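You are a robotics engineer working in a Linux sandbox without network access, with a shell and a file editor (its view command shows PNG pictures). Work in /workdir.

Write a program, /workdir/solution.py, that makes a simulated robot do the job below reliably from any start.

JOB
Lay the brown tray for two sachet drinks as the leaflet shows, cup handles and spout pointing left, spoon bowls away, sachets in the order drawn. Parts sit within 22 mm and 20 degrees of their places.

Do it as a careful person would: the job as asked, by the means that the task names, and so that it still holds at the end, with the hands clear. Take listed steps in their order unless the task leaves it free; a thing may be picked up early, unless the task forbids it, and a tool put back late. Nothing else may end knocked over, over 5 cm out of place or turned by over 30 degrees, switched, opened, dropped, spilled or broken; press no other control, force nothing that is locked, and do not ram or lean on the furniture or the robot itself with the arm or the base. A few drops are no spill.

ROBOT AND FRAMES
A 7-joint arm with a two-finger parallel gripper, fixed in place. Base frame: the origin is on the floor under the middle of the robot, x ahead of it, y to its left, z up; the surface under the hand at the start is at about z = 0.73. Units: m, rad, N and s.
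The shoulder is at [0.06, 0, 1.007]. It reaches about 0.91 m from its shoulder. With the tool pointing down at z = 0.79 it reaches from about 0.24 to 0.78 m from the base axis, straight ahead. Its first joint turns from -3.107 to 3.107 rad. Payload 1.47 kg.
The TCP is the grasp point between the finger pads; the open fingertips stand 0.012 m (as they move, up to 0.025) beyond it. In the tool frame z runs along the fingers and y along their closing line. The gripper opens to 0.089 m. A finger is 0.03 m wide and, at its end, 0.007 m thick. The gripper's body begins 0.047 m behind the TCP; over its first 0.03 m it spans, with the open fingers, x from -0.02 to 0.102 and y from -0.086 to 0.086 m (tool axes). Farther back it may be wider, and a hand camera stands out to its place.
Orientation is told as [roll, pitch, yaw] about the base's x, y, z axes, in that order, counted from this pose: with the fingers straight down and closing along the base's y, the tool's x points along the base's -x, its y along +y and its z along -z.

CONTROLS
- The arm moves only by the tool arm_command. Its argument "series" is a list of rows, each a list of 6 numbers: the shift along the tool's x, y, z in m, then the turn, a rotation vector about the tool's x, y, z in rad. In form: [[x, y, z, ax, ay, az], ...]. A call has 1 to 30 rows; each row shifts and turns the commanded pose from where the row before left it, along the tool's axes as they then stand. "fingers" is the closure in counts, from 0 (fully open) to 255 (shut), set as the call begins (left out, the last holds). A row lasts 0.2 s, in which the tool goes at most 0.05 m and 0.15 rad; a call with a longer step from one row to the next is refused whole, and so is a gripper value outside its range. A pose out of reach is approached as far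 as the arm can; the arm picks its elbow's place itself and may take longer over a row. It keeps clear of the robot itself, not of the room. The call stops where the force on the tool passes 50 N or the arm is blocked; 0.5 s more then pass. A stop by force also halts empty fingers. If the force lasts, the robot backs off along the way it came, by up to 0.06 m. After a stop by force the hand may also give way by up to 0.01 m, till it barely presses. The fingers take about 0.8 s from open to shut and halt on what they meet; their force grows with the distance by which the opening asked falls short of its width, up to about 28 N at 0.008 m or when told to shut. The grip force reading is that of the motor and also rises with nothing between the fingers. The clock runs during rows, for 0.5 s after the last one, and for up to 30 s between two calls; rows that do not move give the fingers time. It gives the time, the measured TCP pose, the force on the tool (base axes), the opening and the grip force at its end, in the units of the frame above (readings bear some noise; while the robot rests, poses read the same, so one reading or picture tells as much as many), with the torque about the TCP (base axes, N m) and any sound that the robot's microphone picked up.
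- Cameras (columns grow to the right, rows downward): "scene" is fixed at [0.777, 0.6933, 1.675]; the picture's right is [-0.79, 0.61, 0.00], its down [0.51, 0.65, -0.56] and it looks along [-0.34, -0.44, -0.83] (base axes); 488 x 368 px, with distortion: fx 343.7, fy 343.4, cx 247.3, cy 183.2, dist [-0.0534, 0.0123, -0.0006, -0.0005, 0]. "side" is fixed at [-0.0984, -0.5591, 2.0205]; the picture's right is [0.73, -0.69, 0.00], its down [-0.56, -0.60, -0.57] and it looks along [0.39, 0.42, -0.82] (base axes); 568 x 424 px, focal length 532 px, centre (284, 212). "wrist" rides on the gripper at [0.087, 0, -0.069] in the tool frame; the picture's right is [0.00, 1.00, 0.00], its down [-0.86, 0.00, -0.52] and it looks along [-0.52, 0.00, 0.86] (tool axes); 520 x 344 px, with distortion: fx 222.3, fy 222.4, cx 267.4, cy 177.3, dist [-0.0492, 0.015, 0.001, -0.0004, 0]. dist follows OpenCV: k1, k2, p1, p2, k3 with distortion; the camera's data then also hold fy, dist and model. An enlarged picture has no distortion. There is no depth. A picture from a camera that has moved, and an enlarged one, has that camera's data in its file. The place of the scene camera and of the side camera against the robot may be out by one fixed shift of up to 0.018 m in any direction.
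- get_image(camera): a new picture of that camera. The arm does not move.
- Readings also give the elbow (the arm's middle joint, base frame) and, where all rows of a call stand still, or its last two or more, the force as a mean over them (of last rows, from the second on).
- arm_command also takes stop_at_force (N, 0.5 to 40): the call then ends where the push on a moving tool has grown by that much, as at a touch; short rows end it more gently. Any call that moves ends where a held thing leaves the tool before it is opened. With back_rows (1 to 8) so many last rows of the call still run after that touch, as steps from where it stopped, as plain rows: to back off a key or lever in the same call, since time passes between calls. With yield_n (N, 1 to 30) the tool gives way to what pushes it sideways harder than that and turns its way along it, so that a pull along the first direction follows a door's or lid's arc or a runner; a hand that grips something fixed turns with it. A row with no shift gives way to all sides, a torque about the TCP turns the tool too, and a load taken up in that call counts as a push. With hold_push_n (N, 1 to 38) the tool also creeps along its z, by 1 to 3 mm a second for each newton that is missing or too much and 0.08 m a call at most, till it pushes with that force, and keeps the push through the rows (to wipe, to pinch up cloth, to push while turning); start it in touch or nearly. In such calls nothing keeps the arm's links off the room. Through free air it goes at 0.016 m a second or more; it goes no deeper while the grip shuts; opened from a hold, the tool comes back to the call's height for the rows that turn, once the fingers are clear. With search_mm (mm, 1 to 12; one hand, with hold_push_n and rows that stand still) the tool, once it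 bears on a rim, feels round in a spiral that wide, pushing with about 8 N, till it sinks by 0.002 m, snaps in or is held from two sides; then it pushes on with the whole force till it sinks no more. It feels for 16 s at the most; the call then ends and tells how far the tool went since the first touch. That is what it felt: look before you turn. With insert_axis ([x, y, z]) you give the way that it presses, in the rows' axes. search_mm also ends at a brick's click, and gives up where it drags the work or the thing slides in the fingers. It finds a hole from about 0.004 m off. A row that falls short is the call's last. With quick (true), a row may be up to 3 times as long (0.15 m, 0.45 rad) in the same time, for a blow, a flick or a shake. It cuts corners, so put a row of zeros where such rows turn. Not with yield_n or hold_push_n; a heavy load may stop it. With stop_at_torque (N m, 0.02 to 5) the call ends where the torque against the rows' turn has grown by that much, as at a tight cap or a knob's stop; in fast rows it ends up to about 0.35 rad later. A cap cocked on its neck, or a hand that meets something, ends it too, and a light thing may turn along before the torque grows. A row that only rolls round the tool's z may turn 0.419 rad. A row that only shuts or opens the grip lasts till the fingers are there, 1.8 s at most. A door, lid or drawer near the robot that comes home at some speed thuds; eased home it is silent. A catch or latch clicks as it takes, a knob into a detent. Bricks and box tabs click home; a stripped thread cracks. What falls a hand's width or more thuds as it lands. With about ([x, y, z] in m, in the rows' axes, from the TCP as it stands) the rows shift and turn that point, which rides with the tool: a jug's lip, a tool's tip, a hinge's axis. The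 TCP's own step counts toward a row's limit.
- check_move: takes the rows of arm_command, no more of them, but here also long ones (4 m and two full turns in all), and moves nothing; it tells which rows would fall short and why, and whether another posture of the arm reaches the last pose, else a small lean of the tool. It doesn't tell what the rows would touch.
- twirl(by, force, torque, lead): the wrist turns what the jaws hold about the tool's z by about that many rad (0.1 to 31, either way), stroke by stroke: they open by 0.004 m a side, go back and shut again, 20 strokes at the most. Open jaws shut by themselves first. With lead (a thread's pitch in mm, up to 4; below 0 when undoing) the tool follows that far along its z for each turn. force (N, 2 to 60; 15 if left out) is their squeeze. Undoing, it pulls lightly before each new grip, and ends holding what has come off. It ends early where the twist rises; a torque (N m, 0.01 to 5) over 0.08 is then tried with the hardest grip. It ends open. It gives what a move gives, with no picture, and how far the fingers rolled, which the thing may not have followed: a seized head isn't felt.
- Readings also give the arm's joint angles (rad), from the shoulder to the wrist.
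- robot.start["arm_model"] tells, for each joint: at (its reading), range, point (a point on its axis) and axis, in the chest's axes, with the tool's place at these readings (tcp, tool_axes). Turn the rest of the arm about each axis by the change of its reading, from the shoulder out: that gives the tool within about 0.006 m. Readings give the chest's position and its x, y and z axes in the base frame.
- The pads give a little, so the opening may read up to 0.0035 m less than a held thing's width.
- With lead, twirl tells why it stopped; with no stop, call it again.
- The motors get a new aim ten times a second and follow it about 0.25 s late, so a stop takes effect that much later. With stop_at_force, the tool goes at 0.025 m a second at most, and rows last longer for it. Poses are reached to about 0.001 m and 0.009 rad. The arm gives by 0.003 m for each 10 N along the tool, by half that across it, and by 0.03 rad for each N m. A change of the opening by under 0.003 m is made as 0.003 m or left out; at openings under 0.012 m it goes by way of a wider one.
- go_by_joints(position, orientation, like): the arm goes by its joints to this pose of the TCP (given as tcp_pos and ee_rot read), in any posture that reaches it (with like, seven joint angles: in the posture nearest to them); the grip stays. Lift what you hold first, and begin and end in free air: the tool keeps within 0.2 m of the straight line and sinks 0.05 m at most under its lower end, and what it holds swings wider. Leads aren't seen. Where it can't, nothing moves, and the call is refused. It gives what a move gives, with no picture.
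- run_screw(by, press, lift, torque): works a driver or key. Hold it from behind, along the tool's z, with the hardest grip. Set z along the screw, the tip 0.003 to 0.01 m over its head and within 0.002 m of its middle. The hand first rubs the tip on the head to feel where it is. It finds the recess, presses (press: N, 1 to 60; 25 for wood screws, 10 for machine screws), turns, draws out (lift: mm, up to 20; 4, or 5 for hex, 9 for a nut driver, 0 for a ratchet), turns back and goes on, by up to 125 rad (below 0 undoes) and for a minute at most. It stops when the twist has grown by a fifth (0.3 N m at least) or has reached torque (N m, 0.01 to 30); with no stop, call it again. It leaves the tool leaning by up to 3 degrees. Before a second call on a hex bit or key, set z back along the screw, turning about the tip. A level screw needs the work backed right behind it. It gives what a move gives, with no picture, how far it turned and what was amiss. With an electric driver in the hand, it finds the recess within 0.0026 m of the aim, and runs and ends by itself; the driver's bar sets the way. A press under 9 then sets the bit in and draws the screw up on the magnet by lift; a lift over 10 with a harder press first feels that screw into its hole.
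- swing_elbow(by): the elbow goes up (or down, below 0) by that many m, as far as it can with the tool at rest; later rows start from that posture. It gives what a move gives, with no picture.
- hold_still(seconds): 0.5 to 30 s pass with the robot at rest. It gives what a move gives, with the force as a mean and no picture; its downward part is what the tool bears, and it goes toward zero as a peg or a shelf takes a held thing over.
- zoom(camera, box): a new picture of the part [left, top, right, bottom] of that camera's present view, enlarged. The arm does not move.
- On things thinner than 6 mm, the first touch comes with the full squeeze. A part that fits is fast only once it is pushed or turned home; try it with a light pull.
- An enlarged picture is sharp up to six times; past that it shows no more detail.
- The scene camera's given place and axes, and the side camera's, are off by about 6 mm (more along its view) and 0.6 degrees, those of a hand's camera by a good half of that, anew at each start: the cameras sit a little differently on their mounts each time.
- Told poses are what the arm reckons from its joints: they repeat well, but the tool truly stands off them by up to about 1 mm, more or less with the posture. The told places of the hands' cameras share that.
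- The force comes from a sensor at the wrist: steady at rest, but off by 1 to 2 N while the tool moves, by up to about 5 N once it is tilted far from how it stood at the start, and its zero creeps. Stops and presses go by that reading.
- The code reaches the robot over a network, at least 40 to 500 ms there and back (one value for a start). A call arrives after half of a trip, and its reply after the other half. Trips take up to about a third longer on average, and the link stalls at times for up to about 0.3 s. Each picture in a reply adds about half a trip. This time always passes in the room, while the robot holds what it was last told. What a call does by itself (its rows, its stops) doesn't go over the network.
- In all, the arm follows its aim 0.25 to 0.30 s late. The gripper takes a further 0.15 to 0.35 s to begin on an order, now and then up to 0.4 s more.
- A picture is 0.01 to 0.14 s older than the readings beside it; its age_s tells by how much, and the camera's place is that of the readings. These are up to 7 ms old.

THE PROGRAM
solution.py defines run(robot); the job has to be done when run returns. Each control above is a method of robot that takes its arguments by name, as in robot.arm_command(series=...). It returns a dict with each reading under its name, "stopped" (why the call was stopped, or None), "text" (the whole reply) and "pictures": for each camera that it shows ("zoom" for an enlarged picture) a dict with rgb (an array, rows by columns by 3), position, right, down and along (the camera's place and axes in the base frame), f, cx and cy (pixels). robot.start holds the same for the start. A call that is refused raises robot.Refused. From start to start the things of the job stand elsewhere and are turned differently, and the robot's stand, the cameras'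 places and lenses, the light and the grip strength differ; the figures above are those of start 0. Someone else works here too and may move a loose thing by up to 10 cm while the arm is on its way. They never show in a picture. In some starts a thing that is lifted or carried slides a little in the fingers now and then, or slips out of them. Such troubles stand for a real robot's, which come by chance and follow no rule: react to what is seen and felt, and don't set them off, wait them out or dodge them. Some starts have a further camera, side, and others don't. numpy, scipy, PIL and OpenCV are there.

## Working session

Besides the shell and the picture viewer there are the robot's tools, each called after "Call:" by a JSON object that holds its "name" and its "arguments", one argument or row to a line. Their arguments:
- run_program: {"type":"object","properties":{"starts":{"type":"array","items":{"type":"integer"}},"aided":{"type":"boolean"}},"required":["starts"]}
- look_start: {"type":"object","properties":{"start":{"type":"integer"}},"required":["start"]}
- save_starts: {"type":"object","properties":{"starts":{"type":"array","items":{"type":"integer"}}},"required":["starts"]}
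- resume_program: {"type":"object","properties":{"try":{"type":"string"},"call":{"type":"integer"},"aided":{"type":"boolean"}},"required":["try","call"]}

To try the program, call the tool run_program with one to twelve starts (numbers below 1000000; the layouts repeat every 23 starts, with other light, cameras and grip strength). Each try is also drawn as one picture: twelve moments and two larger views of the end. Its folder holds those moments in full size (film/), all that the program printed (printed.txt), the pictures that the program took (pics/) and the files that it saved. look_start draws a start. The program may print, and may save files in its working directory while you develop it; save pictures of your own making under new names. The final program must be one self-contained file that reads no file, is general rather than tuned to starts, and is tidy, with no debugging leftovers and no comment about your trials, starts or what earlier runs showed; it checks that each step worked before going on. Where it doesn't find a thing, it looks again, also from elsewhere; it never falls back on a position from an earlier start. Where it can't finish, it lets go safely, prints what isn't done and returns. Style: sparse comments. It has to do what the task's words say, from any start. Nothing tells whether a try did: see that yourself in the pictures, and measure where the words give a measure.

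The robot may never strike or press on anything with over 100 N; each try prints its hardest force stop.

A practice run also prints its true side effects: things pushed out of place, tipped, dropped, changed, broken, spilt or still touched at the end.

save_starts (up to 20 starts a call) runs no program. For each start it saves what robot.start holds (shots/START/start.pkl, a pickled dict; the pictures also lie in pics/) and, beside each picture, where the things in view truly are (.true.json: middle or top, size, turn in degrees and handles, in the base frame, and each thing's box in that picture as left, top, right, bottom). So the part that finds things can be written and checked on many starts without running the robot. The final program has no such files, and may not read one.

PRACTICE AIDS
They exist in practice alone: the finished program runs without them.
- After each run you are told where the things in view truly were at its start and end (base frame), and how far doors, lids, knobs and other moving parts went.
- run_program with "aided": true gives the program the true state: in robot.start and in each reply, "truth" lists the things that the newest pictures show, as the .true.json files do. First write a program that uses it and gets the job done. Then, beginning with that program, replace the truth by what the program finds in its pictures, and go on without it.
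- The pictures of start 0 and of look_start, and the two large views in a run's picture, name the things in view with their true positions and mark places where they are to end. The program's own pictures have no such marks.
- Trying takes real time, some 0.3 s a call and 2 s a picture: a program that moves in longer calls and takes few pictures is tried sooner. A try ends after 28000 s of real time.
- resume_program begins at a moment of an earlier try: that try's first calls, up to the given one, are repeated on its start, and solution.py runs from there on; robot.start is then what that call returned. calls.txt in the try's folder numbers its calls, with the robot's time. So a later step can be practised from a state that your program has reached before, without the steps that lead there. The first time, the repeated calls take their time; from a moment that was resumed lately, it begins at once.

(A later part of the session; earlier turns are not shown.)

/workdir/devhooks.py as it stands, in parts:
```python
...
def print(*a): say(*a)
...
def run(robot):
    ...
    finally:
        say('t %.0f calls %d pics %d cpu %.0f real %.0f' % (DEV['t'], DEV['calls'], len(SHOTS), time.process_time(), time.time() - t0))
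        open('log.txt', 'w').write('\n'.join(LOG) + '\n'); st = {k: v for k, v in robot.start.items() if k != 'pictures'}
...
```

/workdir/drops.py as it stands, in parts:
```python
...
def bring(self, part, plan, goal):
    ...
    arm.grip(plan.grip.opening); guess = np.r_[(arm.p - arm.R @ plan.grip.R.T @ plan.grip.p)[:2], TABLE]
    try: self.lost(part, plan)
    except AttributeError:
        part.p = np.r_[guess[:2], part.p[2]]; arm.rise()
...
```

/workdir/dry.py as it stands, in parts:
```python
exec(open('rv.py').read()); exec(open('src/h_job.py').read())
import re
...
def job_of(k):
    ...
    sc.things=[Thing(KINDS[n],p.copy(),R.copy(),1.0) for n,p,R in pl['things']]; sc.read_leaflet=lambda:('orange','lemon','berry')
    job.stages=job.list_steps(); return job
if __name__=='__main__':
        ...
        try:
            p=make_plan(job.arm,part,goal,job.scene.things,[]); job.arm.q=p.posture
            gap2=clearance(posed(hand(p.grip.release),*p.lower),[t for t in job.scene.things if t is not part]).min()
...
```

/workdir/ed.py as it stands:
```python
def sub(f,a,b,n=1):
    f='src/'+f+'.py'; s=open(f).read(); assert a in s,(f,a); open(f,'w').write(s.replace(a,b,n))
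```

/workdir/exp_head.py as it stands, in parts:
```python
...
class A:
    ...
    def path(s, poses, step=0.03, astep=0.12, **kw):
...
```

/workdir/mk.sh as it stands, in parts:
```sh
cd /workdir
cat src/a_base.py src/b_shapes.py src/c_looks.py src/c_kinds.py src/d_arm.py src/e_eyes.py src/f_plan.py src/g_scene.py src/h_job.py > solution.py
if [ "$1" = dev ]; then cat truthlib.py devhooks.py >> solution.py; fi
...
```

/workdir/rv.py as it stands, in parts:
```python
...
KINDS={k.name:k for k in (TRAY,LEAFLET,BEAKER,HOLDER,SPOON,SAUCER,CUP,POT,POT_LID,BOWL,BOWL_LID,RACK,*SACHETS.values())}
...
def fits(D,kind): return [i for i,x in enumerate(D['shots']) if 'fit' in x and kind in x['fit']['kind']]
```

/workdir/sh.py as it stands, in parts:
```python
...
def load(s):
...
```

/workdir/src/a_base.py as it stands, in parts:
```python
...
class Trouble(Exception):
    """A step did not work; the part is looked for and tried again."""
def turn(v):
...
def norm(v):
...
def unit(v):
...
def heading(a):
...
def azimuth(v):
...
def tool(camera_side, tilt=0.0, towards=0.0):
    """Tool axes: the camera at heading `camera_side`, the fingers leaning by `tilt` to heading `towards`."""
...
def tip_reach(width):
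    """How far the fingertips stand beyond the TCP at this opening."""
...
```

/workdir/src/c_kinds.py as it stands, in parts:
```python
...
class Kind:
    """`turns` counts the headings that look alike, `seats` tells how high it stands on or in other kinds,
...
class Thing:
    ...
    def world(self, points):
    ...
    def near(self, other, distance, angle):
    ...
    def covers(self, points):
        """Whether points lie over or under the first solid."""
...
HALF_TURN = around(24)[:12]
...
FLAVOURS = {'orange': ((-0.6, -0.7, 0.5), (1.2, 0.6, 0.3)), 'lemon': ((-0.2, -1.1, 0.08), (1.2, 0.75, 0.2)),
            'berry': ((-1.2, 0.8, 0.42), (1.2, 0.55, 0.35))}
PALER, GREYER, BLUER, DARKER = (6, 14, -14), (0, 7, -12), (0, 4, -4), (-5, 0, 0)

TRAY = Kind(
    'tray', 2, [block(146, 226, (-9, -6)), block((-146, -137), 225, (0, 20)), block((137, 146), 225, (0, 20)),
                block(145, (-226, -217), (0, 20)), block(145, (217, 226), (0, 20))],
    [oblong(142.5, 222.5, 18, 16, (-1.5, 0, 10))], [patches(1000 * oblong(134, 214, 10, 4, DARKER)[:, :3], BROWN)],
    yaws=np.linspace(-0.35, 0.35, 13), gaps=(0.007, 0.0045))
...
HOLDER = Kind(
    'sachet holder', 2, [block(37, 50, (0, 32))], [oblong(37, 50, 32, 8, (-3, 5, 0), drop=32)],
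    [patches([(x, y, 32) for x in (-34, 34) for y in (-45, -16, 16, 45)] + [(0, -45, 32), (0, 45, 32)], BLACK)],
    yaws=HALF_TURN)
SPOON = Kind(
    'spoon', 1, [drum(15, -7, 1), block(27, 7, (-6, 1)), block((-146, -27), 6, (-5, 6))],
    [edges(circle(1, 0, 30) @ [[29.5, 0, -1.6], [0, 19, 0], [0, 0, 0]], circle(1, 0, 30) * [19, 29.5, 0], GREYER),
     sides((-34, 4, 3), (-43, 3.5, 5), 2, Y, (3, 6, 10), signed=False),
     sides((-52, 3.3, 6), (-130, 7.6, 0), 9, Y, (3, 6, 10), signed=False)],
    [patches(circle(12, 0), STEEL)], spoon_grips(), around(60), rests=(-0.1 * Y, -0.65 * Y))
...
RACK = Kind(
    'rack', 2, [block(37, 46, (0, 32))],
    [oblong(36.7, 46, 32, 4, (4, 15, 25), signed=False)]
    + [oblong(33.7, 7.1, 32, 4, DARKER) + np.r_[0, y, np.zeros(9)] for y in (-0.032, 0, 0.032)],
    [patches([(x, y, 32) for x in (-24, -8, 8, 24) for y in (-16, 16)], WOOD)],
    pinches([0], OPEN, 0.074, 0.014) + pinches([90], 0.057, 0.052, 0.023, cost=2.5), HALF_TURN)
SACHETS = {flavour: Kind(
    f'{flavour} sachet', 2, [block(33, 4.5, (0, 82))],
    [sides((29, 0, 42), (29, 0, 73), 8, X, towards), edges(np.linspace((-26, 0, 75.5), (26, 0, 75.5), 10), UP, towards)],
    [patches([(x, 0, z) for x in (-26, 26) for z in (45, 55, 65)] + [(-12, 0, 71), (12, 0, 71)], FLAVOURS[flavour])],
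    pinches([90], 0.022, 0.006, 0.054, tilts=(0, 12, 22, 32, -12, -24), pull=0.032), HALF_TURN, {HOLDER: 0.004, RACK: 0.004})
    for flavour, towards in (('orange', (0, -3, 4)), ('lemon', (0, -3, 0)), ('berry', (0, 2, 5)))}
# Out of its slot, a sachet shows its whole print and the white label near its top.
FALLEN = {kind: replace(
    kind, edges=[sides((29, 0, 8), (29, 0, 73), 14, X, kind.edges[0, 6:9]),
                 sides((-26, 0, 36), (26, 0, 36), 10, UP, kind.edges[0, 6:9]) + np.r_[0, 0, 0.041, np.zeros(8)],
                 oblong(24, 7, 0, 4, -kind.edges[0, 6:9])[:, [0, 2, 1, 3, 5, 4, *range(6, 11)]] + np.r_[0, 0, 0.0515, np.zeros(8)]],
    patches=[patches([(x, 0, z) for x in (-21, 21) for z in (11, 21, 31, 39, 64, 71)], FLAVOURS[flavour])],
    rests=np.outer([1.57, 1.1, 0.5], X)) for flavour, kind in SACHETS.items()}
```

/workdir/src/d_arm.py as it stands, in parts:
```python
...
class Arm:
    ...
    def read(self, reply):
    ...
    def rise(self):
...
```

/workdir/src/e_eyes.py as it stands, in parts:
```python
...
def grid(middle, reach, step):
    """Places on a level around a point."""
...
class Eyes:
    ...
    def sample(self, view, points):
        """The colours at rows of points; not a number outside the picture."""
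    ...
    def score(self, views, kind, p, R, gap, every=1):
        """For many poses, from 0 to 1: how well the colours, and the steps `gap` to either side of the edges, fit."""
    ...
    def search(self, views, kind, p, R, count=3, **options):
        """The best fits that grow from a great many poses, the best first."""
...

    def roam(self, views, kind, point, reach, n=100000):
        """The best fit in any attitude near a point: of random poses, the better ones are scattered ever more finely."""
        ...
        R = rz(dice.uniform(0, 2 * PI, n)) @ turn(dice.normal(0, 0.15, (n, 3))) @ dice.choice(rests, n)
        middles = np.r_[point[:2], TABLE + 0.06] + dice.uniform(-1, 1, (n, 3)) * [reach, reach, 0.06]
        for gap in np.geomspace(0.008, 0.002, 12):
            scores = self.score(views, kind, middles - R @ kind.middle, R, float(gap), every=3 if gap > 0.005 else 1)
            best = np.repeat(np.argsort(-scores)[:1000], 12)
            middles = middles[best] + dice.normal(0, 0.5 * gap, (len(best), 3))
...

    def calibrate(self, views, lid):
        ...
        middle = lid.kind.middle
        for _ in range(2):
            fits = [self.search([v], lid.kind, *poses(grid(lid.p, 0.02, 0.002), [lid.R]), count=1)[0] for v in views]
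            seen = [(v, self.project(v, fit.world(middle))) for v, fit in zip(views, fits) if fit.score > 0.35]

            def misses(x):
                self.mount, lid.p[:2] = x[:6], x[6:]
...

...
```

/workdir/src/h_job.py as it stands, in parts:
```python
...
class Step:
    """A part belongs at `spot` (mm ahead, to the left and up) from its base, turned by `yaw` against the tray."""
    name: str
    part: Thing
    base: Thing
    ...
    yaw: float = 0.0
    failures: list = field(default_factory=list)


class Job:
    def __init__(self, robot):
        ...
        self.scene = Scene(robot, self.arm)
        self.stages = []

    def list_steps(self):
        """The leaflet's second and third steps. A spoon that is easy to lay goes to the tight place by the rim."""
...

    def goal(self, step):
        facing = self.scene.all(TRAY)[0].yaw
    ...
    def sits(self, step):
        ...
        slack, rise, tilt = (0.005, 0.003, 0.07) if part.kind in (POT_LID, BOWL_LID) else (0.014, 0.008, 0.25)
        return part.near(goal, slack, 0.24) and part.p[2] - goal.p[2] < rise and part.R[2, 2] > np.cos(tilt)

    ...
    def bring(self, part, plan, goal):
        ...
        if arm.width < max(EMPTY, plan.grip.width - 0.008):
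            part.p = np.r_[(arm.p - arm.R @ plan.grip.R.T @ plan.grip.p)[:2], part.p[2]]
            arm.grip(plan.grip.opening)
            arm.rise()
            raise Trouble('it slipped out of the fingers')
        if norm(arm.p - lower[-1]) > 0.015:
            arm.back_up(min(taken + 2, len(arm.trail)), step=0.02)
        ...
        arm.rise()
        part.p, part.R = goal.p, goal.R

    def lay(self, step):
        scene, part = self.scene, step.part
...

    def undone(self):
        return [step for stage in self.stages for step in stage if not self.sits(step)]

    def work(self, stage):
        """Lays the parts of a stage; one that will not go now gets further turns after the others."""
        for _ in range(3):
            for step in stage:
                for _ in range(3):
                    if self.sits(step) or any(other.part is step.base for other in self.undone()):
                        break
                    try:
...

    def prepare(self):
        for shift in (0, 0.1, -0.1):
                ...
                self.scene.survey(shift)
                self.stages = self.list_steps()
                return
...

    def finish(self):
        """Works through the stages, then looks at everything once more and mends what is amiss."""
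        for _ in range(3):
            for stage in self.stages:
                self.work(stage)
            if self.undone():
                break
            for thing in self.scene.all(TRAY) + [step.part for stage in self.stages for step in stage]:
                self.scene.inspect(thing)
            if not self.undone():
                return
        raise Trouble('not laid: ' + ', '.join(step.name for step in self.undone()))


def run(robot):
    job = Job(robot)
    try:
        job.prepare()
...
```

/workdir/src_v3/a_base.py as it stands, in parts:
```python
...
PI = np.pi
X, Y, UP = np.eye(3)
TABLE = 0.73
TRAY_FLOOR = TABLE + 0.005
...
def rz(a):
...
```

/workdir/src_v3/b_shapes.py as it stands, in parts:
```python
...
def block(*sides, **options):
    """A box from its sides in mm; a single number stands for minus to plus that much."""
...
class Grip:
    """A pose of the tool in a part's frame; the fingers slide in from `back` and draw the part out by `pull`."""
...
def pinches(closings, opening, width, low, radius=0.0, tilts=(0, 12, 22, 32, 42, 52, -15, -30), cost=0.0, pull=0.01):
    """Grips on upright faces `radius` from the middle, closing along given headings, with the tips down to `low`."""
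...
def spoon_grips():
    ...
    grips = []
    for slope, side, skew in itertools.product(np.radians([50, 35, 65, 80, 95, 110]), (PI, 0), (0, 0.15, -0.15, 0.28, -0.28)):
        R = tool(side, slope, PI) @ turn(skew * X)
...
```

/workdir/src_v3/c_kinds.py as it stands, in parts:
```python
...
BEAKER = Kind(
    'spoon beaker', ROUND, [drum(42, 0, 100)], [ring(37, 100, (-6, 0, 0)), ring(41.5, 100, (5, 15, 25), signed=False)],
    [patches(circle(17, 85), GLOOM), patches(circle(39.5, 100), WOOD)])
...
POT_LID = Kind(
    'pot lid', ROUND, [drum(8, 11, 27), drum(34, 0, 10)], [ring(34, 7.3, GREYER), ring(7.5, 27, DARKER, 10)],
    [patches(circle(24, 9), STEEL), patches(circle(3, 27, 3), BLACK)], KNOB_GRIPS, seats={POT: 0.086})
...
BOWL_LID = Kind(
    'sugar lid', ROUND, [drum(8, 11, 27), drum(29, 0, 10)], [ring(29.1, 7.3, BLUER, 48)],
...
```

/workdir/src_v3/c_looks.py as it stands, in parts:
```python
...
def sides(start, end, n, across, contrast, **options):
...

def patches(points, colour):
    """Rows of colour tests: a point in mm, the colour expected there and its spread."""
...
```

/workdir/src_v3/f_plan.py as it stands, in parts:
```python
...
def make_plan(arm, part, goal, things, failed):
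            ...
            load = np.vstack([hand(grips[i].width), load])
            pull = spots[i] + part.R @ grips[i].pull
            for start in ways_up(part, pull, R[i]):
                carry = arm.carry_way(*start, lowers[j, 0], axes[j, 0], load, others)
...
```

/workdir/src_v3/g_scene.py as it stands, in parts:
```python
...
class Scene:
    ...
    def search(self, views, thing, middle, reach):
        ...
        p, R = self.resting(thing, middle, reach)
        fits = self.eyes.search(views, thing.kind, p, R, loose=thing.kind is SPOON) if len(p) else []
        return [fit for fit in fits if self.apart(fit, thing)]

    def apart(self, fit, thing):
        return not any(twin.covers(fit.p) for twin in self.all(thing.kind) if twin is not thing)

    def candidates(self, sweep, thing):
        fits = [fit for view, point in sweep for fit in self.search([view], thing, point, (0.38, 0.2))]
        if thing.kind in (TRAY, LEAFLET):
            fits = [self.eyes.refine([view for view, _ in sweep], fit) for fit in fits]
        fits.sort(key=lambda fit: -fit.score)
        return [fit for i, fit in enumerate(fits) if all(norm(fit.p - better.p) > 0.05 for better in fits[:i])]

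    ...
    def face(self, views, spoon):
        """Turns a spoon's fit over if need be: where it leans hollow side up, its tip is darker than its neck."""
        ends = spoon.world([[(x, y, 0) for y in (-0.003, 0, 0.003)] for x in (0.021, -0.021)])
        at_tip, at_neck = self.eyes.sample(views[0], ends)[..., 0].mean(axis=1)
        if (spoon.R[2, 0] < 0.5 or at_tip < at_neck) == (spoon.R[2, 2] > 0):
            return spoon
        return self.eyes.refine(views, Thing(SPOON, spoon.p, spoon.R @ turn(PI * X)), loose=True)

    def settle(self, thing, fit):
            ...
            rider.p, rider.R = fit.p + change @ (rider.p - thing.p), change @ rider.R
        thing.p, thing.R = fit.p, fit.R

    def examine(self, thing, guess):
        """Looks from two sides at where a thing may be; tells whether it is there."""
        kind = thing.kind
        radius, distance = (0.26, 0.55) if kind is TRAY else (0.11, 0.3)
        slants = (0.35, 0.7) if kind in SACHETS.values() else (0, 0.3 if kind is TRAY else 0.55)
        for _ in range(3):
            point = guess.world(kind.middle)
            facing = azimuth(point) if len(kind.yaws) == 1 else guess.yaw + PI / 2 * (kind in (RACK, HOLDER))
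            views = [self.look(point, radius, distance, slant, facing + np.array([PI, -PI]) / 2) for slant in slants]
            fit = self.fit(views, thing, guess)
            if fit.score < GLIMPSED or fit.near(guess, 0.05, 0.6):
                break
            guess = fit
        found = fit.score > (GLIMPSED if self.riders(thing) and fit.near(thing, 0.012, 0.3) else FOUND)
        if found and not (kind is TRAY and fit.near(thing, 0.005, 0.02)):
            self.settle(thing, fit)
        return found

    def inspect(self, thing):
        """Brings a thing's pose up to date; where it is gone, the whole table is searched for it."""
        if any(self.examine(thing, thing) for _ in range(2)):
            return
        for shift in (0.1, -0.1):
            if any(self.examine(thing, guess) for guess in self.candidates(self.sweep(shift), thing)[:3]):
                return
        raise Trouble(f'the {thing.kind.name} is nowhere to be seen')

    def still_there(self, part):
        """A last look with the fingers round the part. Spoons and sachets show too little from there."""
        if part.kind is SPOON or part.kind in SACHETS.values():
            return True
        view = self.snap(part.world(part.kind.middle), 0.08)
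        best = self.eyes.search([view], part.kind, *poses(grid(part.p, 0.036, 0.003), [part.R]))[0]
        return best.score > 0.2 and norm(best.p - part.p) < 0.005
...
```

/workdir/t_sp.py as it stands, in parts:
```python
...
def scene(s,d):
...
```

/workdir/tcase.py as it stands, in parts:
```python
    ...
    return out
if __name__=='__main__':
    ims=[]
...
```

View /workdir/pics/m1.png

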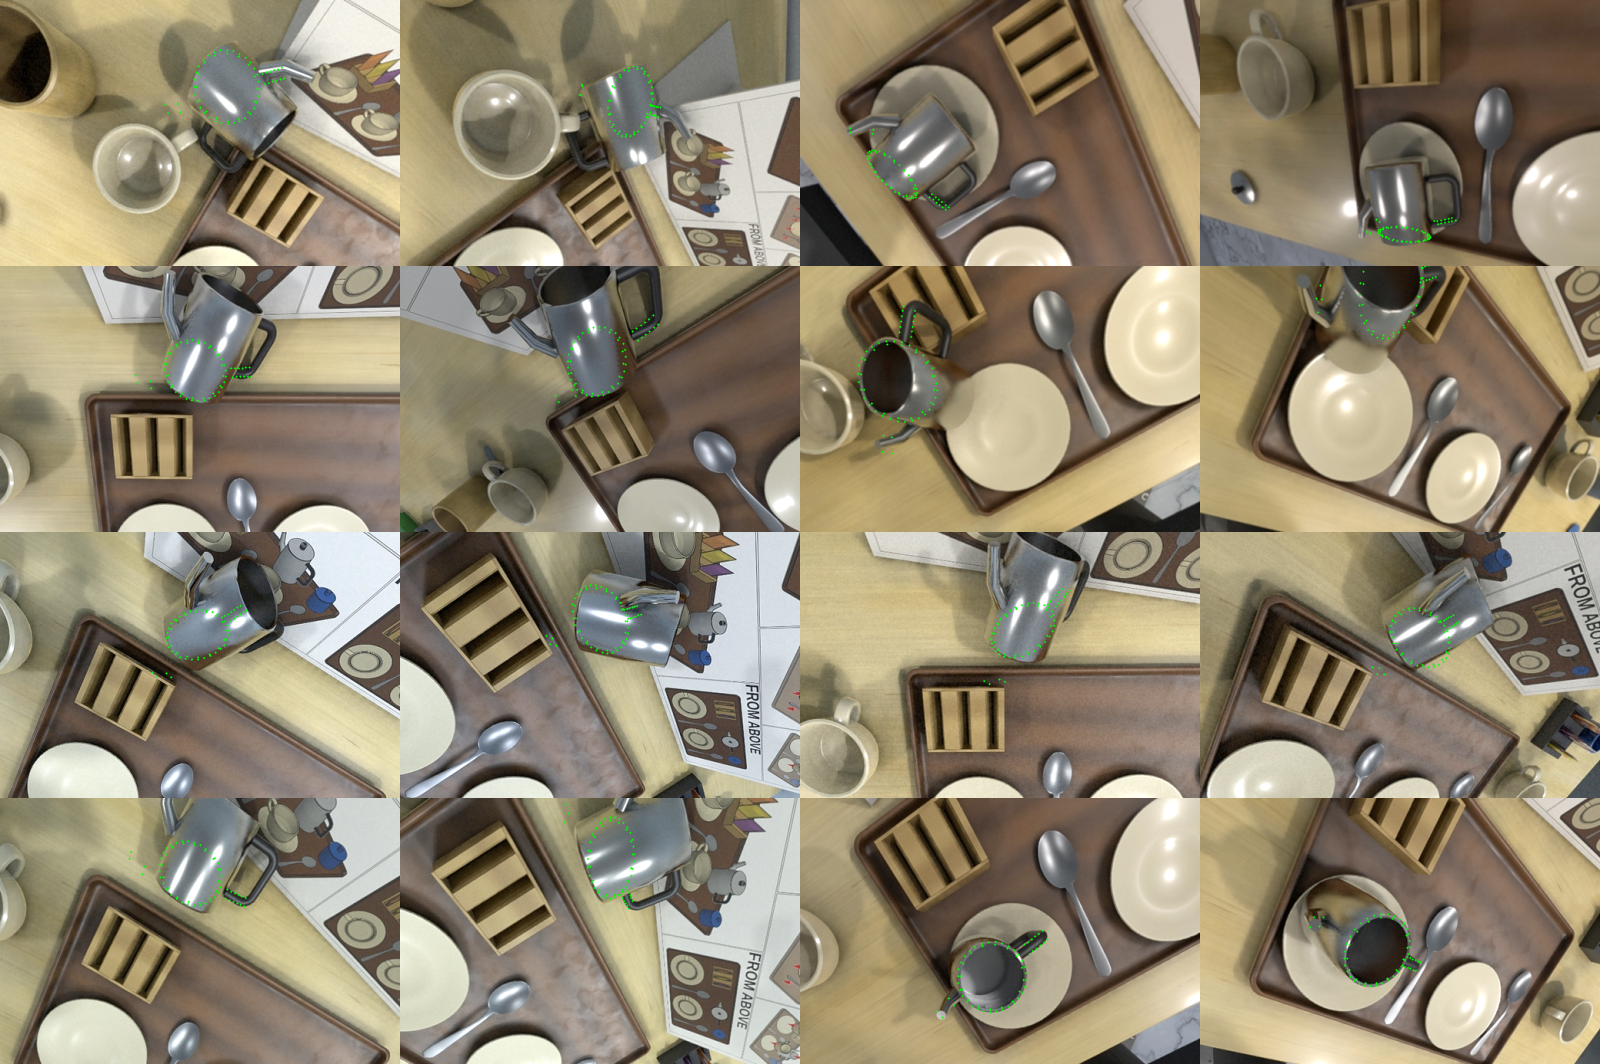

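```bash
cd /workdir && python3 - <<'E'
from ed import sub
import re
# looks
sub('c_looks','''def patches(''','''def panel(x, bottom, top, n, contrast):
    """The outline of an upright oblong."""
    return np.vstack([sides((x, 0, bottom + 3), (x, 0, top - 3), n, X, contrast),
                      edges(np.linspace((3 - x, 0, top), (x - 3, 0, top), n), UP, contrast),
                      edges(np.linspace((3 - x, 0, bottom), (x - 3, 0, bottom), n), -UP, contrast)])


def patches(''')
s=open('src/c_kinds.py').read()
s=s[:s.index('SACHETS = {')]+'''SACHETS = {flavour: Kind(
    f'{flavour} sachet', 2, [block(33, 4.5, (0, 82))],
    [sides((29, 0, 42), (29, 0, 73), 8, X, ink), edges(np.linspace((-26, 0, 75.5), (26, 0, 75.5), 10), UP, ink)],
    [patches([(x, 0, z) for x in (-26, 26) for z in (45, 55, 65)] + [(-12, 0, 71), (12, 0, 71)], FLAVOURS[flavour])],
    pinches([90], 0.022, 0.006, 0.054, tilts=(0, 12, 22, 32, -12, -24), pull=0.032) + edge_grips(),
    HALF_TURN, {HOLDER: 0.004, RACK: 0.004}) for flavour, ink in INKS.items()}
# Out of its slot, a sachet shows its whole print and the white label near its top.
FALLEN = {kind: replace(
    kind, edges=[panel(29, 5, 77, 12, INKS[flavour]), panel(24, 44.5, 58.5, 4, np.negative(INKS[flavour]))],
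    patches=[patches([(x, 0, z) for x in (-21, 21) for z in (11, 21, 31, 39, 64, 71)], FLAVOURS[flavour])],
    rests=(1.57 * X, 1.1 * X, 0.5 * X)) for flavour, kind in SACHETS.items()}
'''
s=s.replace('''PALER, GREYER,''','''INKS = {'orange': (0, -3, 4), 'lemon': (0, -3, 0), 'berry': (0, 2, 5)}
PALER, GREYER,''')
open('src/c_kinds.py','w').write(s)
# grips
open('src/b_shapes.py','a').write('''

def edge_grips():
    """For a fallen sachet: across its width, with the fingertips reaching just past its lower face."""
    grips = []
    for slope, way, side, z in itertools.product(np.radians([25, 40, 52, 70, 90]), (PI / 2, -PI / 2), (0, PI), (0.07, 0.05)):
        R = tool(way + side, slope, way)
        corner = tip_reach(0.065) * R[:, 2] + 0.015 * (np.cos(slope) * heading(way) + np.sin(slope) * UP)
        grips.append(Grip(0.006 * heading(way) + z * UP - corner, R, 0.08, 0.065, 3 + abs(slope - 0.7) - 10 * z,
                          back=-0.02 * R[:, 2], pull=0.02 * UP))
    return grips
''')
sub('b_shapes','np.radians([50, 35, 65, 80, 95, 110])','np.radians([50, 35, 65, 80, 95, 110, 125, 138, 180, 15])')
# eyes
sub('e_eyes','def roam(self, views, kind, point, reach, n=100000):','def roam(self, views, kind, point, reach, twins, n=100000):')
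sub('e_eyes','''dice.uniform(-1, 1, (n, 3)) * [reach, reach, 0.06]
        for gap in np.geomspace(0.008, 0.002, 12):
            scores = self.score(views, kind, middles - R @ kind.middle, R, float(gap), every=3 if gap > 0.005 else 1)
''','''dice.uniform(-1, 1, (n, 3)) * [*np.broadcast_to(reach, 2), 0.06]
        for gap in np.geomspace(0.008, 0.002, 12):
            p = middles - R @ kind.middle
            scores = self.score(views, kind, p, R, float(gap), every=3 if gap > 0.005 else 1)
            scores -= sum(twin.covers(p) for twin in twins)
''')
# scene
sub('g_scene','''        fits = self.eyes.search(views, thing.kind, p, R, loose=thing.kind is SPOON) if len(p) else []
        return [fit for fit in fits if self.apart(fit, thing)]

    def apart(self, fit, thing):
        return not any(twin.covers(fit.p) for twin in self.all(thing.kind) if twin is not thing)
''','''        fits = self.eyes.search(views, thing.kind, p, R, loose=thing.kind is SPOON) if len(p) else []
        if thing.fallen:
            fits.append(self.eyes.roam(views, FALLEN.get(thing.kind, thing.kind), middle, reach, self.twins(thing)))
            fits[-1].score -= 0.08 * (thing.kind not in FALLEN)
        return [fit for fit in fits if self.apart(fit, thing)]

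    def twins(self, thing):
        return [twin for twin in self.all(thing.kind) if twin is not thing]

    def apart(self, fit, thing):
        return not any(twin.covers(fit.p) for twin in self.twins(thing))
''')
sub('g_scene','''        """Turns a spoon's fit over if need be: where it leans hollow side up, its tip is darker than its neck."""
        ends = spoon.world([[(x, y, 0) for y in (-0.003, 0, 0.003)] for x in (0.021, -0.021)])
        at_tip, at_neck = self.eyes.sample(views[0], ends)[..., 0].mean(axis=1)
        if (spoon.R[2, 0] < 0.5 or at_tip < at_neck) == (spoon.R[2, 2] > 0):
            return spoon
''','''        """Turns a spoon's fit over if need be.

        Hollow side up, a leaning spoon's tip is darker than its neck, and a lying spoon's rim is well off the ground.
        """
        ends = spoon.world([[(x, y, 0) for y in (-0.003, 0, 0.003)] for x in (0.021, -0.021)])
        at_tip, at_neck = self.eyes.sample(views[0], ends)[..., 0].mean(axis=1)
        ground = TRAY_FLOOR if self.all(TRAY)[0].covers(spoon.p) else TABLE
        if (at_tip < at_neck if spoon.R[2, 0] > 0.5 else spoon.p[2] > ground + 0.0055) == (spoon.R[2, 2] > 0):
            return spoon
''')
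sub('g_scene','''        thing.p, thing.R = fit.p, fit.R
''','''        thing.p, thing.R, thing.score = fit.p, fit.R, fit.score
''')
sub('g_scene','''        if any(self.examine(thing, thing) for _ in range(2)):
            return
''','''        for _ in range(2):
            if self.examine(thing, thing):
                return
            thing.score, thing.fallen = 0.0, bool(thing.kind.grips)
''')
E
cat > tneg.py <<'E'
exec(open('tcase.py').read().split("if __name__")[0])
# how well does roam fit where the thing is absent?
rng=np.random.default_rng(int(sys.argv[1]))
for name in sys.argv[2:]:
    kind=KINDS[name]; out=[]
    for k in rng.permutation(len(CASES)):
        c,sc,th,vs=case(k)
        if c['truth'] is None: continue
        nm={'pot':'hot water pot','rack':'sachet rack'}.get(name,name)
        ts=[t for x in c['shots'] for t in x['truth'] if t['name']==nm and 'centre' in t]
        if any(norm((np.array(t['centre'])-th.p)[:2])<0.22 for t in ts): continue
        f=sc.eyes.roam(vs,FALLEN.get(kind,kind),th.p,0.12,[]); near=min(sc.things,key=lambda t:norm((t.p-f.p)[:2]))
        out.append('%.2f(%s)'%(f.score,near.kind.name if f.score>0.25 else ''))
        if len(out)>=10: break
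    print(name,*sorted(out)[::-1],flush=True)
E
export OMP_NUM_THREADS=1; (python3 tneg.py 1 spoon saucer cup pot "pot lid" "sugar lid" > o1.txt &  python3 tneg.py 1 "sugar bowl" rack "orange sachet" "lemon sachet" "berry sachet" > o2.txt; wait); cat o1.txt o2.txt
```

```text
spoon 0.38(lemon sachet) 0.37(cup) 0.32(rack) 0.32(pot lid) 0.32(lemon sachet) 0.30(lemon sachet) 0.27(sugar lid) 0.27(cup) 0.26(sugar lid) 0.15()
saucer 0.19() 0.18() 0.14() 0.11() 0.11() 0.10() 0.06() 0.06() 0.05() 0.05()
cup 0.20() 0.17() 0.17() 0.15() 0.15() 0.15() 0.13() 0.11() 0.10() 0.10()
pot 0.24() 0.23() 0.20() 0.18() 0.17() 0.16() 0.16() 0.15() 0.12() 0.09()
pot lid 0.40(spoon) 0.36(pot) 0.32(spoon) 0.23() 0.22() 0.21() 0.20() 0.17() 0.14() 0.13()
sugar lid 0.11() 0.10() 0.09() 0.09() 0.09() 0.08() 0.08() 0.08() 0.07() 0.05()
sugar bowl 0.25(sugar lid) 0.24() 0.24() 0.07() 0.06() 0.06() 0.05() 0.05() 0.04() 0.04()
rack 0.25(orange sachet) 0.22() 0.16() 0.16() 0.15() 0.15() 0.14() 0.13() 0.12() 0.12()
orange sachet 0.20() 0.09() 0.08() 0.07() 0.07() 0.07() 0.07() 0.07() 0.05() 0.04()
lemon sachet 0.18() 0.17() 0.15() 0.07() 0.07() 0.06() 0.06() 0.06() 0.04() 0.04()
berry sachet 0.06() 0.05() 0.05() 0.04() 0.04() 0.04() 0.04() 0.03() 0.03() 0.02()
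```

```bash
cd /workdir && python3 - <<'E'
from ed import sub
s=open('src/g_scene.py').read()
a=s.index('    def examine('); b=s.index('    def still_there(')
s=s[:a]+'''    def examine(self, thing, guess):
        """The best fit from two sides, near where a thing may be."""
        kind = thing.kind
        radius, distance = (0.26, 0.55) if kind is TRAY else (0.11, 0.3)
        slants = (0.35, 0.7) if kind in SACHETS.values() else (0, 0.3 if kind is TRAY else 0.55)
        for _ in range(3):
            point = guess.world(kind.middle)
            facing = azimuth(point) if len(kind.yaws) == 1 else guess.yaw + PI / 2 * (kind in (RACK, HOLDER))
            views = [self.look(point, radius, distance, slant, facing + np.array([PI, -PI]) / 2) for slant in slants]
            fit = self.fit(views, thing, guess)
            if fit.score < GLIMPSED or fit.near(guess, 0.05, 0.6):
                break
            guess = fit
        if self.riders(thing) and fit.near(thing, 0.012, 0.3):
            fit.score += FOUND - GLIMPSED
        return fit

    def inspect(self, thing):
        """Brings a thing's pose up to date. Where it is gone it may have fallen, and the whole table is searched for it."""
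        best = self.examine(thing, thing)
        if best.score < (SURE if thing.fallen else FOUND):
            thing.score, thing.fallen = 0.0, bool(thing.kind.grips)
            afar = (guess for shift in (0.1, -0.1) for guess in self.candidates(self.sweep(shift), thing)[:3])
            for guess in itertools.chain([thing], afar):
                best = max(best, self.examine(thing, guess), key=lambda fit: fit.score)
                if best.score > SURE:
                    break
        if best.score < FOUND:
            raise Trouble(f'the {thing.kind.name} is nowhere to be seen')
        if not (thing.kind is TRAY and best.near(thing, 0.005, 0.02)):
            self.settle(thing, best)

'''+s[b:]
open('src/g_scene.py','w').write(s)

s=open('src/h_job.py').read()
a=s.index('    def undone('); b=s.index('    def prepare(')
s=s[:a]+'''    def undone(self):
        return [step for step in self.steps if not self.sits(step)]

    def next_step(self):
        """Stage by stage; within a stage, a part that will not go now gets further turns after the others."""
        undone = self.undone()
        ready = [step for step in undone if step.tries < 9 and not any(other.part is step.base for other in undone)]
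        return min(ready, key=lambda step: (step.stage, step.tries // 3), default=None)

'''+s[b:]
a=s.index('    def finish('); b=s.index('def run(')
s=s[:a]+'''    def finish(self):
        """Works through the steps, then looks at everything once more and mends what is amiss."""
        while self.next_step():
            while step := self.next_step():
                step.tries += 1
                try:
                    self.lay(step)
                except Trouble as trouble:
                    print(f'{step.name}: {trouble}')
            for thing in self.scene.all(TRAY) + [step.part for step in self.steps if self.sits(step)]:
                with suppress(Trouble):
                    self.scene.inspect(thing)
        if self.undone():
            raise Trouble('not laid: ' + ', '.join(step.name for step in self.undone()))


'''+s[b:]
open('src/h_job.py','w').write(s)
sub('h_job','''    name: str
    part: Thing''','''    stage: int
    name: str
    part: Thing''')
sub('h_job','''    failures: list''','''    tries: int = 0
    failures: list''')
sub('h_job','self.stages = []','self.steps = []')
sub('h_job','self.stages = self.list_steps()','self.steps = self.list_steps()')
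s=open('src/h_job.py').read()
a=s.index("        return [\n            [Step('right spoon'"); b=s.index('    def goal(')
s=s[:a]+'''        return [Step(2, 'right spoon', spoons[0], tray, (14, -176, 15)),
                Step(2, 'left spoon', spoons[1], tray, (14, 34, 15)),
                Step(2, 'left saucer', saucers[0], tray, (-58, 137, 5)),
                Step(2, 'right saucer', saucers[1], tray, (-58, -73, 5)),
                Step(2, 'sugar bowl', bowl, tray, (95, -172, 5)),
                Step(2, 'pot', pot, tray, (88, -45, 5), PI / 2),
                Step(2, 'rack', rack, tray, (86, 143, 5)),
                Step(3, 'left cup', cups[0], saucers[0], (0, 0, 5), PI / 2),
                Step(3, 'right cup', cups[1], saucers[1], (0, 0, 5), PI / 2),
                Step(3, 'sugar lid', scene.all(BOWL_LID)[0], bowl, (0, 0, 49)),
                Step(3, 'pot lid', scene.all(POT_LID)[0], pot, (0, 0, 86)),
                *(Step(3, sachet.kind.name, sachet, rack, (0, 32 - 32 * i, 4)) for i, sachet in enumerate(sachets))]

'''+s[b:]
open('src/h_job.py','w').write(s)
sub('h_job','''        return part.near(goal, slack, 0.24) and part.p[2] - goal.p[2] < rise and part.R[2, 2] > np.cos(tilt)''',
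'''        level = part.p[2] - goal.p[2] < rise and part.R[2, 2] > np.cos(tilt)
        return part.score > 0 and level and part.near(goal, slack, 0.24)''')
sub('h_job','''            part.p = np.r_[(arm.p - arm.R @ plan.grip.R.T @ plan.grip.p)[:2], part.p[2]]
            arm.grip(plan.grip.opening)
            arm.rise()
            raise Trouble('it slipped out of the fingers')
''','''            self.lost(part, plan)
''')
sub('h_job','''        part.p, part.R = goal.p, goal.R

''','''        part.p, part.R, part.score, part.fallen = goal.p, goal.R, 0.0, False

    def lost(self, part, plan):
        arm, grip = self.arm, plan.grip
        below = np.r_[(arm.p + arm.R @ grip.R.T @ (part.kind.middle - grip.p))[:2], TABLE]
        part.p, part.score, part.fallen = below - part.R @ part.kind.middle * [1, 1, 0], 0.0, True
        arm.grip(grip.opening)
        arm.rise()
        raise Trouble('it slipped out of the fingers')

''')
sub('f_plan','''            pull = spots[i] + part.R @ grips[i].pull
''','''            out = part.R @ grips[i].pull
            pull = spots[i] + (out if unit(out + 1e-9)[2] > 0.7 else norm(out) * UP)
''')
E
sed -i 's/job.stages=job.list_steps()/job.steps=job.list_steps()/; s/for step in job.stages\[0\]+(job.stages\[1\] if os.environ.get(.ALL.) else \[\]):/for step in job.steps[:14 if os.environ.get("ALL") else 7]:/' dry.py; export OMP_NUM_THREADS=1; ALL=1 python3 dry.py 0 13 18; cat src/h_job.py | sed -n 50,110p
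```

```text
0 5s rspo:c0.0,g6,h26 lspo:c0.0,g14,h25 lsau:c0.0,g14,h11 rsau:c0.0,g14,h11 ssug:c0.2,g17,h10 ppot:c0.2,g40,h13 rrac:c0.0,g4,h8 lcup:c0.0,g23,h11 rcup:c0.0,g23,h11 ssug:c0.2,g8,h14 ppot:c0.6,g9,h17 oora:c0.0,g26,h19 llem:c0.0,g6,h17 bber:c0.0,g6,h17
13 6s rspo:c0.0,g6,h26 lspo:c4.0,g14,h27 lsau:c0.0,g14,h11 rsau:c0.0,g14,h13 ssug:c0.2,g17,h10 ppot:c0.2,g40,h13 rrac:c0.0,g4,h8 lcup:c0.0,g23,h11 rcup:c0.0,g23,h11 ssug:c0.2,g8,h14 ppot:c0.2,g8,h17 oora:c0.0,g26,h19 llem:c0.0,g6,h17 bber:c0.0,g6,h17
18 5s rspo:c0.3,g6,h26 lspo:c3.0,g15,h25 lsau:c0.0,g14,h11 rsau:c0.0,g14,h11 ssug:c0.0,g15,h10 ppot:c0.6,g40,h16 rrac:c0.0,g4,h8 lcup:c0.0,g23,h11 rcup:c0.0,g23,h11 ssug:c0.0,g8,h13 ppot:c0.0,g8,h17 oora:c0.0,g26,h19 llem:c0.0,g6,h17 bber:c0.0,g7,h17
    def sits(self, step):
        part, goal = step.part, self.goal(step)
        slack, rise, tilt = (0.005, 0.003, 0.07) if part.kind in (POT_LID, BOWL_LID) else (0.014, 0.008, 0.25)
        level = part.p[2] - goal.p[2] < rise and part.R[2, 2] > np.cos(tilt)
        return part.score > 0 and level and part.near(goal, slack, 0.24)

    def take(self, part, plan, check):
        arm, grip = self.arm, plan.grip
        arm.grip(grip.opening)
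        arm.travel(plan.posture, self.scene.things)
        if not arm.feel(plan.approach[2:], [plan.R] * 3, step=0.004):
            trouble = 'the fingers met something'
        elif check and not self.scene.still_there(part):
            trouble = 'it has been moved'
        elif arm.grip(0) < EMPTY or abs(arm.width - grip.width) > 0.006:
            trouble = 'the grip missed'
            arm.grip(grip.opening)
        else:
            return
        arm.back_up(step=0.01)
        raise Trouble(trouble)

    def bring(self, part, plan, goal):
        """Carries the held part over and sets it down by touch; where its way is barred, it is put back."""
        arm, taken = self.arm, len(self.arm.trail)
        (points, axes), (lower, lower_axes) = plan.carry, plan.lower
        if (arm.move([plan.pull, points[0]], [plan.R, axes[0]], step=0.015) and arm.move(points[1:], axes[1:])
                and arm.feel([lower[0] + (0.012 + part.kind.sag) * UP], lower_axes[:1])):
            arm.feel(lower, lower_axes, force=18 if part.kind in (SAUCER, CUP) else 7, step=0.003)
        if arm.width < max(EMPTY, plan.grip.width - 0.008):
            self.lost(part, plan)
        if norm(arm.p - lower[-1]) > 0.015:
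            arm.back_up(min(taken + 2, len(arm.trail)), step=0.02)
            arm.back_up(taken, step=0.004, stop_at_force=7)
            arm.grip(plan.grip.opening)
            arm.back_up(step=0.01)
            raise Trouble('its way was barred')
        arm.grip(plan.grip.release)
        arm.move([plan.leave + arm.p - lower[-1]], step=0.008)
        arm.rise()
        part.p, part.R, part.score, part.fallen = goal.p, goal.R, 0.0, False

    def lost(self, part, plan):
        arm, grip = self.arm, plan.grip
        below = np.r_[(arm.p + arm.R @ grip.R.T @ (part.kind.middle - grip.p))[:2], TABLE]
        part.p, part.score, part.fallen = below - part.R @ part.kind.middle * [1, 1, 0], 0.0, True
        arm.grip(grip.opening)
        arm.rise()
        raise Trouble('it slipped out of the fingers')

    def lay(self, step):
        scene, part = self.scene, step.part
        scene.inspect(step.base)
        if part.kind is SPOON:
            for neighbour in scene.all(BEAKER) + scene.all(SPOON):
                if neighbour is not part and norm((neighbour.p - part.p)[:2]) < 0.07:
                    scene.inspect(neighbour)
        scene.inspect(part)
        if self.sits(step):
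            return
        goal, failed = self.goal(step), [grip for p, grip in step.failures if norm(p - part.p) < 0.004]
```

```bash
cd /workdir && python3 - <<'E'
from ed import sub
sub('h_job','''        below = np.r_[(arm.p + arm.R @ grip.R.T @ (part.kind.middle - grip.p))[:2], TABLE]
        part.p, part.score, part.fallen = below - part.R @ part.kind.middle * [1, 1, 0], 0.0, True
''','''        part.p, part.score, part.fallen = np.r_[(arm.p - arm.R @ grip.R.T @ grip.p)[:2], TABLE], 0.0, True
''')
sub('h_job','part.p, part.R, part.score, part.fallen = goal.p, goal.R, 0.0, False','part.p, part.R, part.score, part.fallen = goal.p, goal.R, 0.0, goal.fallen')
sub('h_job','''        goal, failed = self.goal(step), [grip for p, grip in step.failures if norm(p - part.p) < 0.004]
        plan = make_plan(self.arm, part, goal, scene.things, failed)
        step.failures.append((part.p, plan.grip))
''','''        failed = [grip for p, grip in step.failures if norm(p - part.p) < 0.004]
        for goal in [self.goal(step), *self.stopovers(part)]:
            if plan := make_plan(self.arm, part, goal, scene.things, failed):
                break
        else:
            raise Trouble('no way to move it')
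        step.failures.append((part.p, plan.grip))
''')
sub('h_job','''    def sits(self''','''    def stopovers(self, part):
        """Where a fallen part can be put for a better grip: a spoon in the beaker, a sachet on a bare spot."""
        if part.fallen and part.kind is SPOON:
            beaker = self.scene.all(BEAKER)[0]
            axes = [rz(yaw) @ turn(-1.3 * Y) @ turn(roll * X) for roll in (0, PI) for yaw in (PI, PI / 2, -PI / 2)]
            return [Thing(SPOON, beaker.p + 0.15 * R[:, 0] * [0.15, 0.15, 1] / [0.27, 0.27, 1], R, fallen=True) for R in axes]
        if part.fallen and part.kind in FALLEN:
            places = grid(np.array([0.48, 0, TABLE + 0.005]), (0.06, 0.5), 0.02)
            room = np.min([norm((places - t.world(t.kind.middle))[:, :2]) - t.kind.radius for t in self.scene.things], axis=0)
            return [Thing(part.kind, places[room.argmax()], rz(PI / 2) @ turn(-PI / 2 * X), fallen=True)]
        return []

    def sits(self''')
sub('f_plan','''    if kind is SPOON:
        return''','''    if kind is SPOON and not goal.fallen:
        return''')
sub('f_plan','if kind in SACHETS.values():','if kind in SACHETS.values() and not goal.fallen:')
sub('f_plan','''    raise Trouble(f'no way to move the {kind.name}')''','''    return None''')
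sub('f_plan','''"""The cheapest way to take the part to its goal; grips like those that have `failed` cost more."""''','''"""The cheapest way to take the part to its goal, if any; grips like those that have `failed` cost more."""''')
E
sed -i 's/p=make_plan(job.arm,part,goal,job.scene.things,\[\]); job.arm.q=p.posture/p=make_plan(job.arm,part,goal,job.scene.things,[])\n            if not p: raise Trouble\n            job.arm.q=p.posture/' dry.py
cat > tplan.py <<'E'
exec(open('tcase.py').read().split("if __name__")[0]); exec(open('src/h_job.py').read())
class Fake:
    def __init__(s,st): s.start=st
ST=pickle.load(open('shots/0/start.pkl','rb'))
FITS=pickle.load(open('data/casefits.pkl','rb')) if os.path.exists('data/casefits.pkl') else {}
def setup(k):
    c,sc,th,vs=case(k); job=Job.__new__(Job); job.arm=sc.arm=Arm(Fake(ST)); job.scene=sc; sc.read_leaflet=lambda:('orange','lemon','berry')
    if k not in FITS:
        t0=time.time(); f=sc.fit(vs,th,th); report(k,c,f,t0); FITS[k]=(f.p,f.R); pickle.dump(FITS,open('data/casefits.pkl','wb'))
    th.p,th.R=FITS[k]
    for t in sc.things:
        if 'sachet' in t.kind.name and t is not th and t.kind is not HOLDER and not sc.all(HOLDER)[0].covers(t.p): t.p=np.array([0.5,-0.9,TABLE])
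    step=[s for s in job.list_steps() if s.part is th][0]
    return job,step
def desc(p): return 'tilt %.0f cost %.1f open %.0f h %.0f'%(np.degrees(np.arccos(min(1,-p.R[2,2]))),p.grip.cost,p.grip.opening*1e3,(p.carry[0][0,2]-TABLE)*100)
if __name__=='__main__':
  for k in map(int,sys.argv[1:]):
    job,step=setup(k); th=step.part; t0=time.time(); out=[]
    for rnd in range(2):
        for n,goal in enumerate([job.goal(step),*job.stopovers(th)]):
            p=make_plan(job.arm,th,goal,job.scene.things,[])
            if p: break
        out.append(f'goal {n} '+desc(p) if p else 'NO WAY')
        if not p or n==0 or th.kind is SPOON: break
        out.append(str(goal.p)); th.p,th.R=goal.p,goal.R
    print('  ->',k,th.kind.name,*out,'cpu %.0f'%(time.time()-t0),flush=True)
E
export OMP_NUM_THREADS=1; rm -f data/casefits.pkl; python3 tplan.py 5 45 54 10 23 15 11 16 28 31 42 58 59 60 61 62 63 64 65 66 67 68 69 70
```

```text
5 spoon 0.61 err [-0. -2.  3.] tilt 174 true 176 yaw -30 -30.0 cpu 7.5
  -> 5 spoon NO WAY cpu 1
45 spoon 0.67 err [1. 1. 2.] tilt 174 true 176 yaw -7 -8.0 cpu 6.8
  -> 45 spoon NO WAY cpu 1
54 spoon 0.61 err [ 2. -2.  0.] tilt 2 true 7 yaw 6 5.0 cpu 6.4
  -> 54 spoon goal 0 tilt 48 cost 0.0 open 50 h 10 cpu 0
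10 spoon 0.56 err [-2.  1.  1.] tilt 38 true 34 yaw -157 -157.0 cpu 6.1
  -> 10 spoon goal 0 tilt 12 cost 0.0 open 50 h 24 cpu 0
23 spoon 0.48 err [-1.  0. -1.] tilt 37 true 33 yaw -172 -172.0 cpu 4.8
  -> 23 spoon goal 0 tilt 13 cost 0.0 open 50 h 23 cpu 0
15 spoon 0.57 err [ 1.  1. -2.] tilt 53 true 49 yaw -169 -169.0 cpu 6.7
  -> 15 spoon goal 0 tilt 4 cost 0.0 open 50 h 26 cpu 1
11 pot 0.46 err [ 0.  2. -1.] tilt 13 true 13 yaw 150 -29.0 cpu 5.1
  -> 11 pot goal 0 tilt 13 cost 0.0 open 89 h 16 cpu 0
16 pot 0.31 err [ 1.  1. -1.] tilt 13 true 12 yaw 95 -85.0 cpu 5.2
  -> 16 pot goal 0 tilt 13 cost 0.0 open 89 h 14 cpu 0
28 pot 0.49 err [-2.  3. -1.] tilt 12 true 9 yaw 109 -72.0 cpu 4.7
  -> 28 pot goal 0 tilt 12 cost 0.0 open 89 h 14 cpu 1
31 pot 0.21 err [ 13.  11. -10.] tilt 0 true 28 yaw 135 -47.0 cpu 6.4
  -> 31 pot goal 0 tilt 0 cost 0.0 open 89 h 14 cpu 0
42 cup 0.63 err [-0.  0.  1.] tilt 11 true 11 yaw -2 -2.0 cpu 4.6
  -> 42 cup goal 0 tilt 11 cost 0.0 open 32 h 12 cpu 0
58 orange sachet 0.24 err [  4.  -1. -30.] tilt 0 true 21 yaw 93 -90.0 cpu 3.9
  -> 58 orange sachet NO WAY cpu 0
59 orange sachet 0.53 err [ 0.  1. -1.] tilt 82 true 90 yaw 76 77.0 cpu 3.8
  -> 59 orange sachet NO WAY cpu 0
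60 lemon sachet 0.57 err [1. 0. 2.] tilt 90 true 90 yaw -85 -85.0 cpu 3.9
  -> 60 lemon sachet NO WAY cpu 0
61 berry sachet 0.60 err [1. 0. 1.] tilt 87 true 86 yaw -103 77.0 cpu 4.4
  -> 61 berry sachet NO WAY cpu 0
62 orange sachet 0.70 err [-0.  1.  1.] tilt 91 true 90 yaw 4 3.0 cpu 4.8
  -> 62 orange sachet NO WAY cpu 0
63 lemon sachet 0.63 err [-1.  1.  2.] tilt 84 true 84 yaw 36 -144.0 cpu 4.8
  -> 63 lemon sachet NO WAY cpu 0
64 berry sachet 0.31 err [ 0. -1.  0.] tilt 53 true 51 yaw 149 -31.0 cpu 4.8
  -> 64 berry sachet goal 0 tilt 41 cost 0.2 open 22 h 18 cpu 0
65 orange sachet 0.57 err [-1. -2.  2.] tilt 59 true 58 yaw -178 2.0 cpu 5.0
  -> 65 orange sachet goal 0 tilt 19 cost 2.3 open 80 h 16 cpu 0
66 orange sachet 0.68 err [ 1. -1.  2.] tilt 65 true 66 yaw -70 -70.0 cpu 4.8
  -> 66 orange sachet goal 0 tilt 13 cost 2.5 open 80 h 18 cpu 0
67 lemon sachet 0.64 err [-0. -1.  3.] tilt 77 true 77 yaw -140 -140.0 cpu 4.9
  -> 67 lemon sachet goal 0 tilt 7 cost 2.8 open 80 h 25 cpu 1
68 berry sachet 0.65 err [-1.  1.  1.] tilt 90 true 90 yaw -6 174.0 cpu 5.2
  -> 68 berry sachet goal 0 tilt 20 cost 2.8 open 80 h 15 cpu 0
69 orange sachet 0.67 err [ 1. -1.  2.] tilt 91 true 90 yaw -106 -106.0 cpu 4.2
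  -> 69 orange sachet goal 1 tilt 24 cost 3.0 open 80 h 13 [ 0.42 -0.5   0.73] goal 0 tilt 50 cost 2.3 open 80 h 16 cpu 0
70 lemon sachet 0.41 err [0. 0. 5.] tilt 83 true 90 yaw 12 13.0 cpu 4.1
  -> 70 lemon sachet goal 1 tilt 12 cost 3.4 open 80 h 13 [ 0.42 -0.5   0.73] goal 0 tilt 50 cost 2.3 open 80 h 16 cpu 1
```

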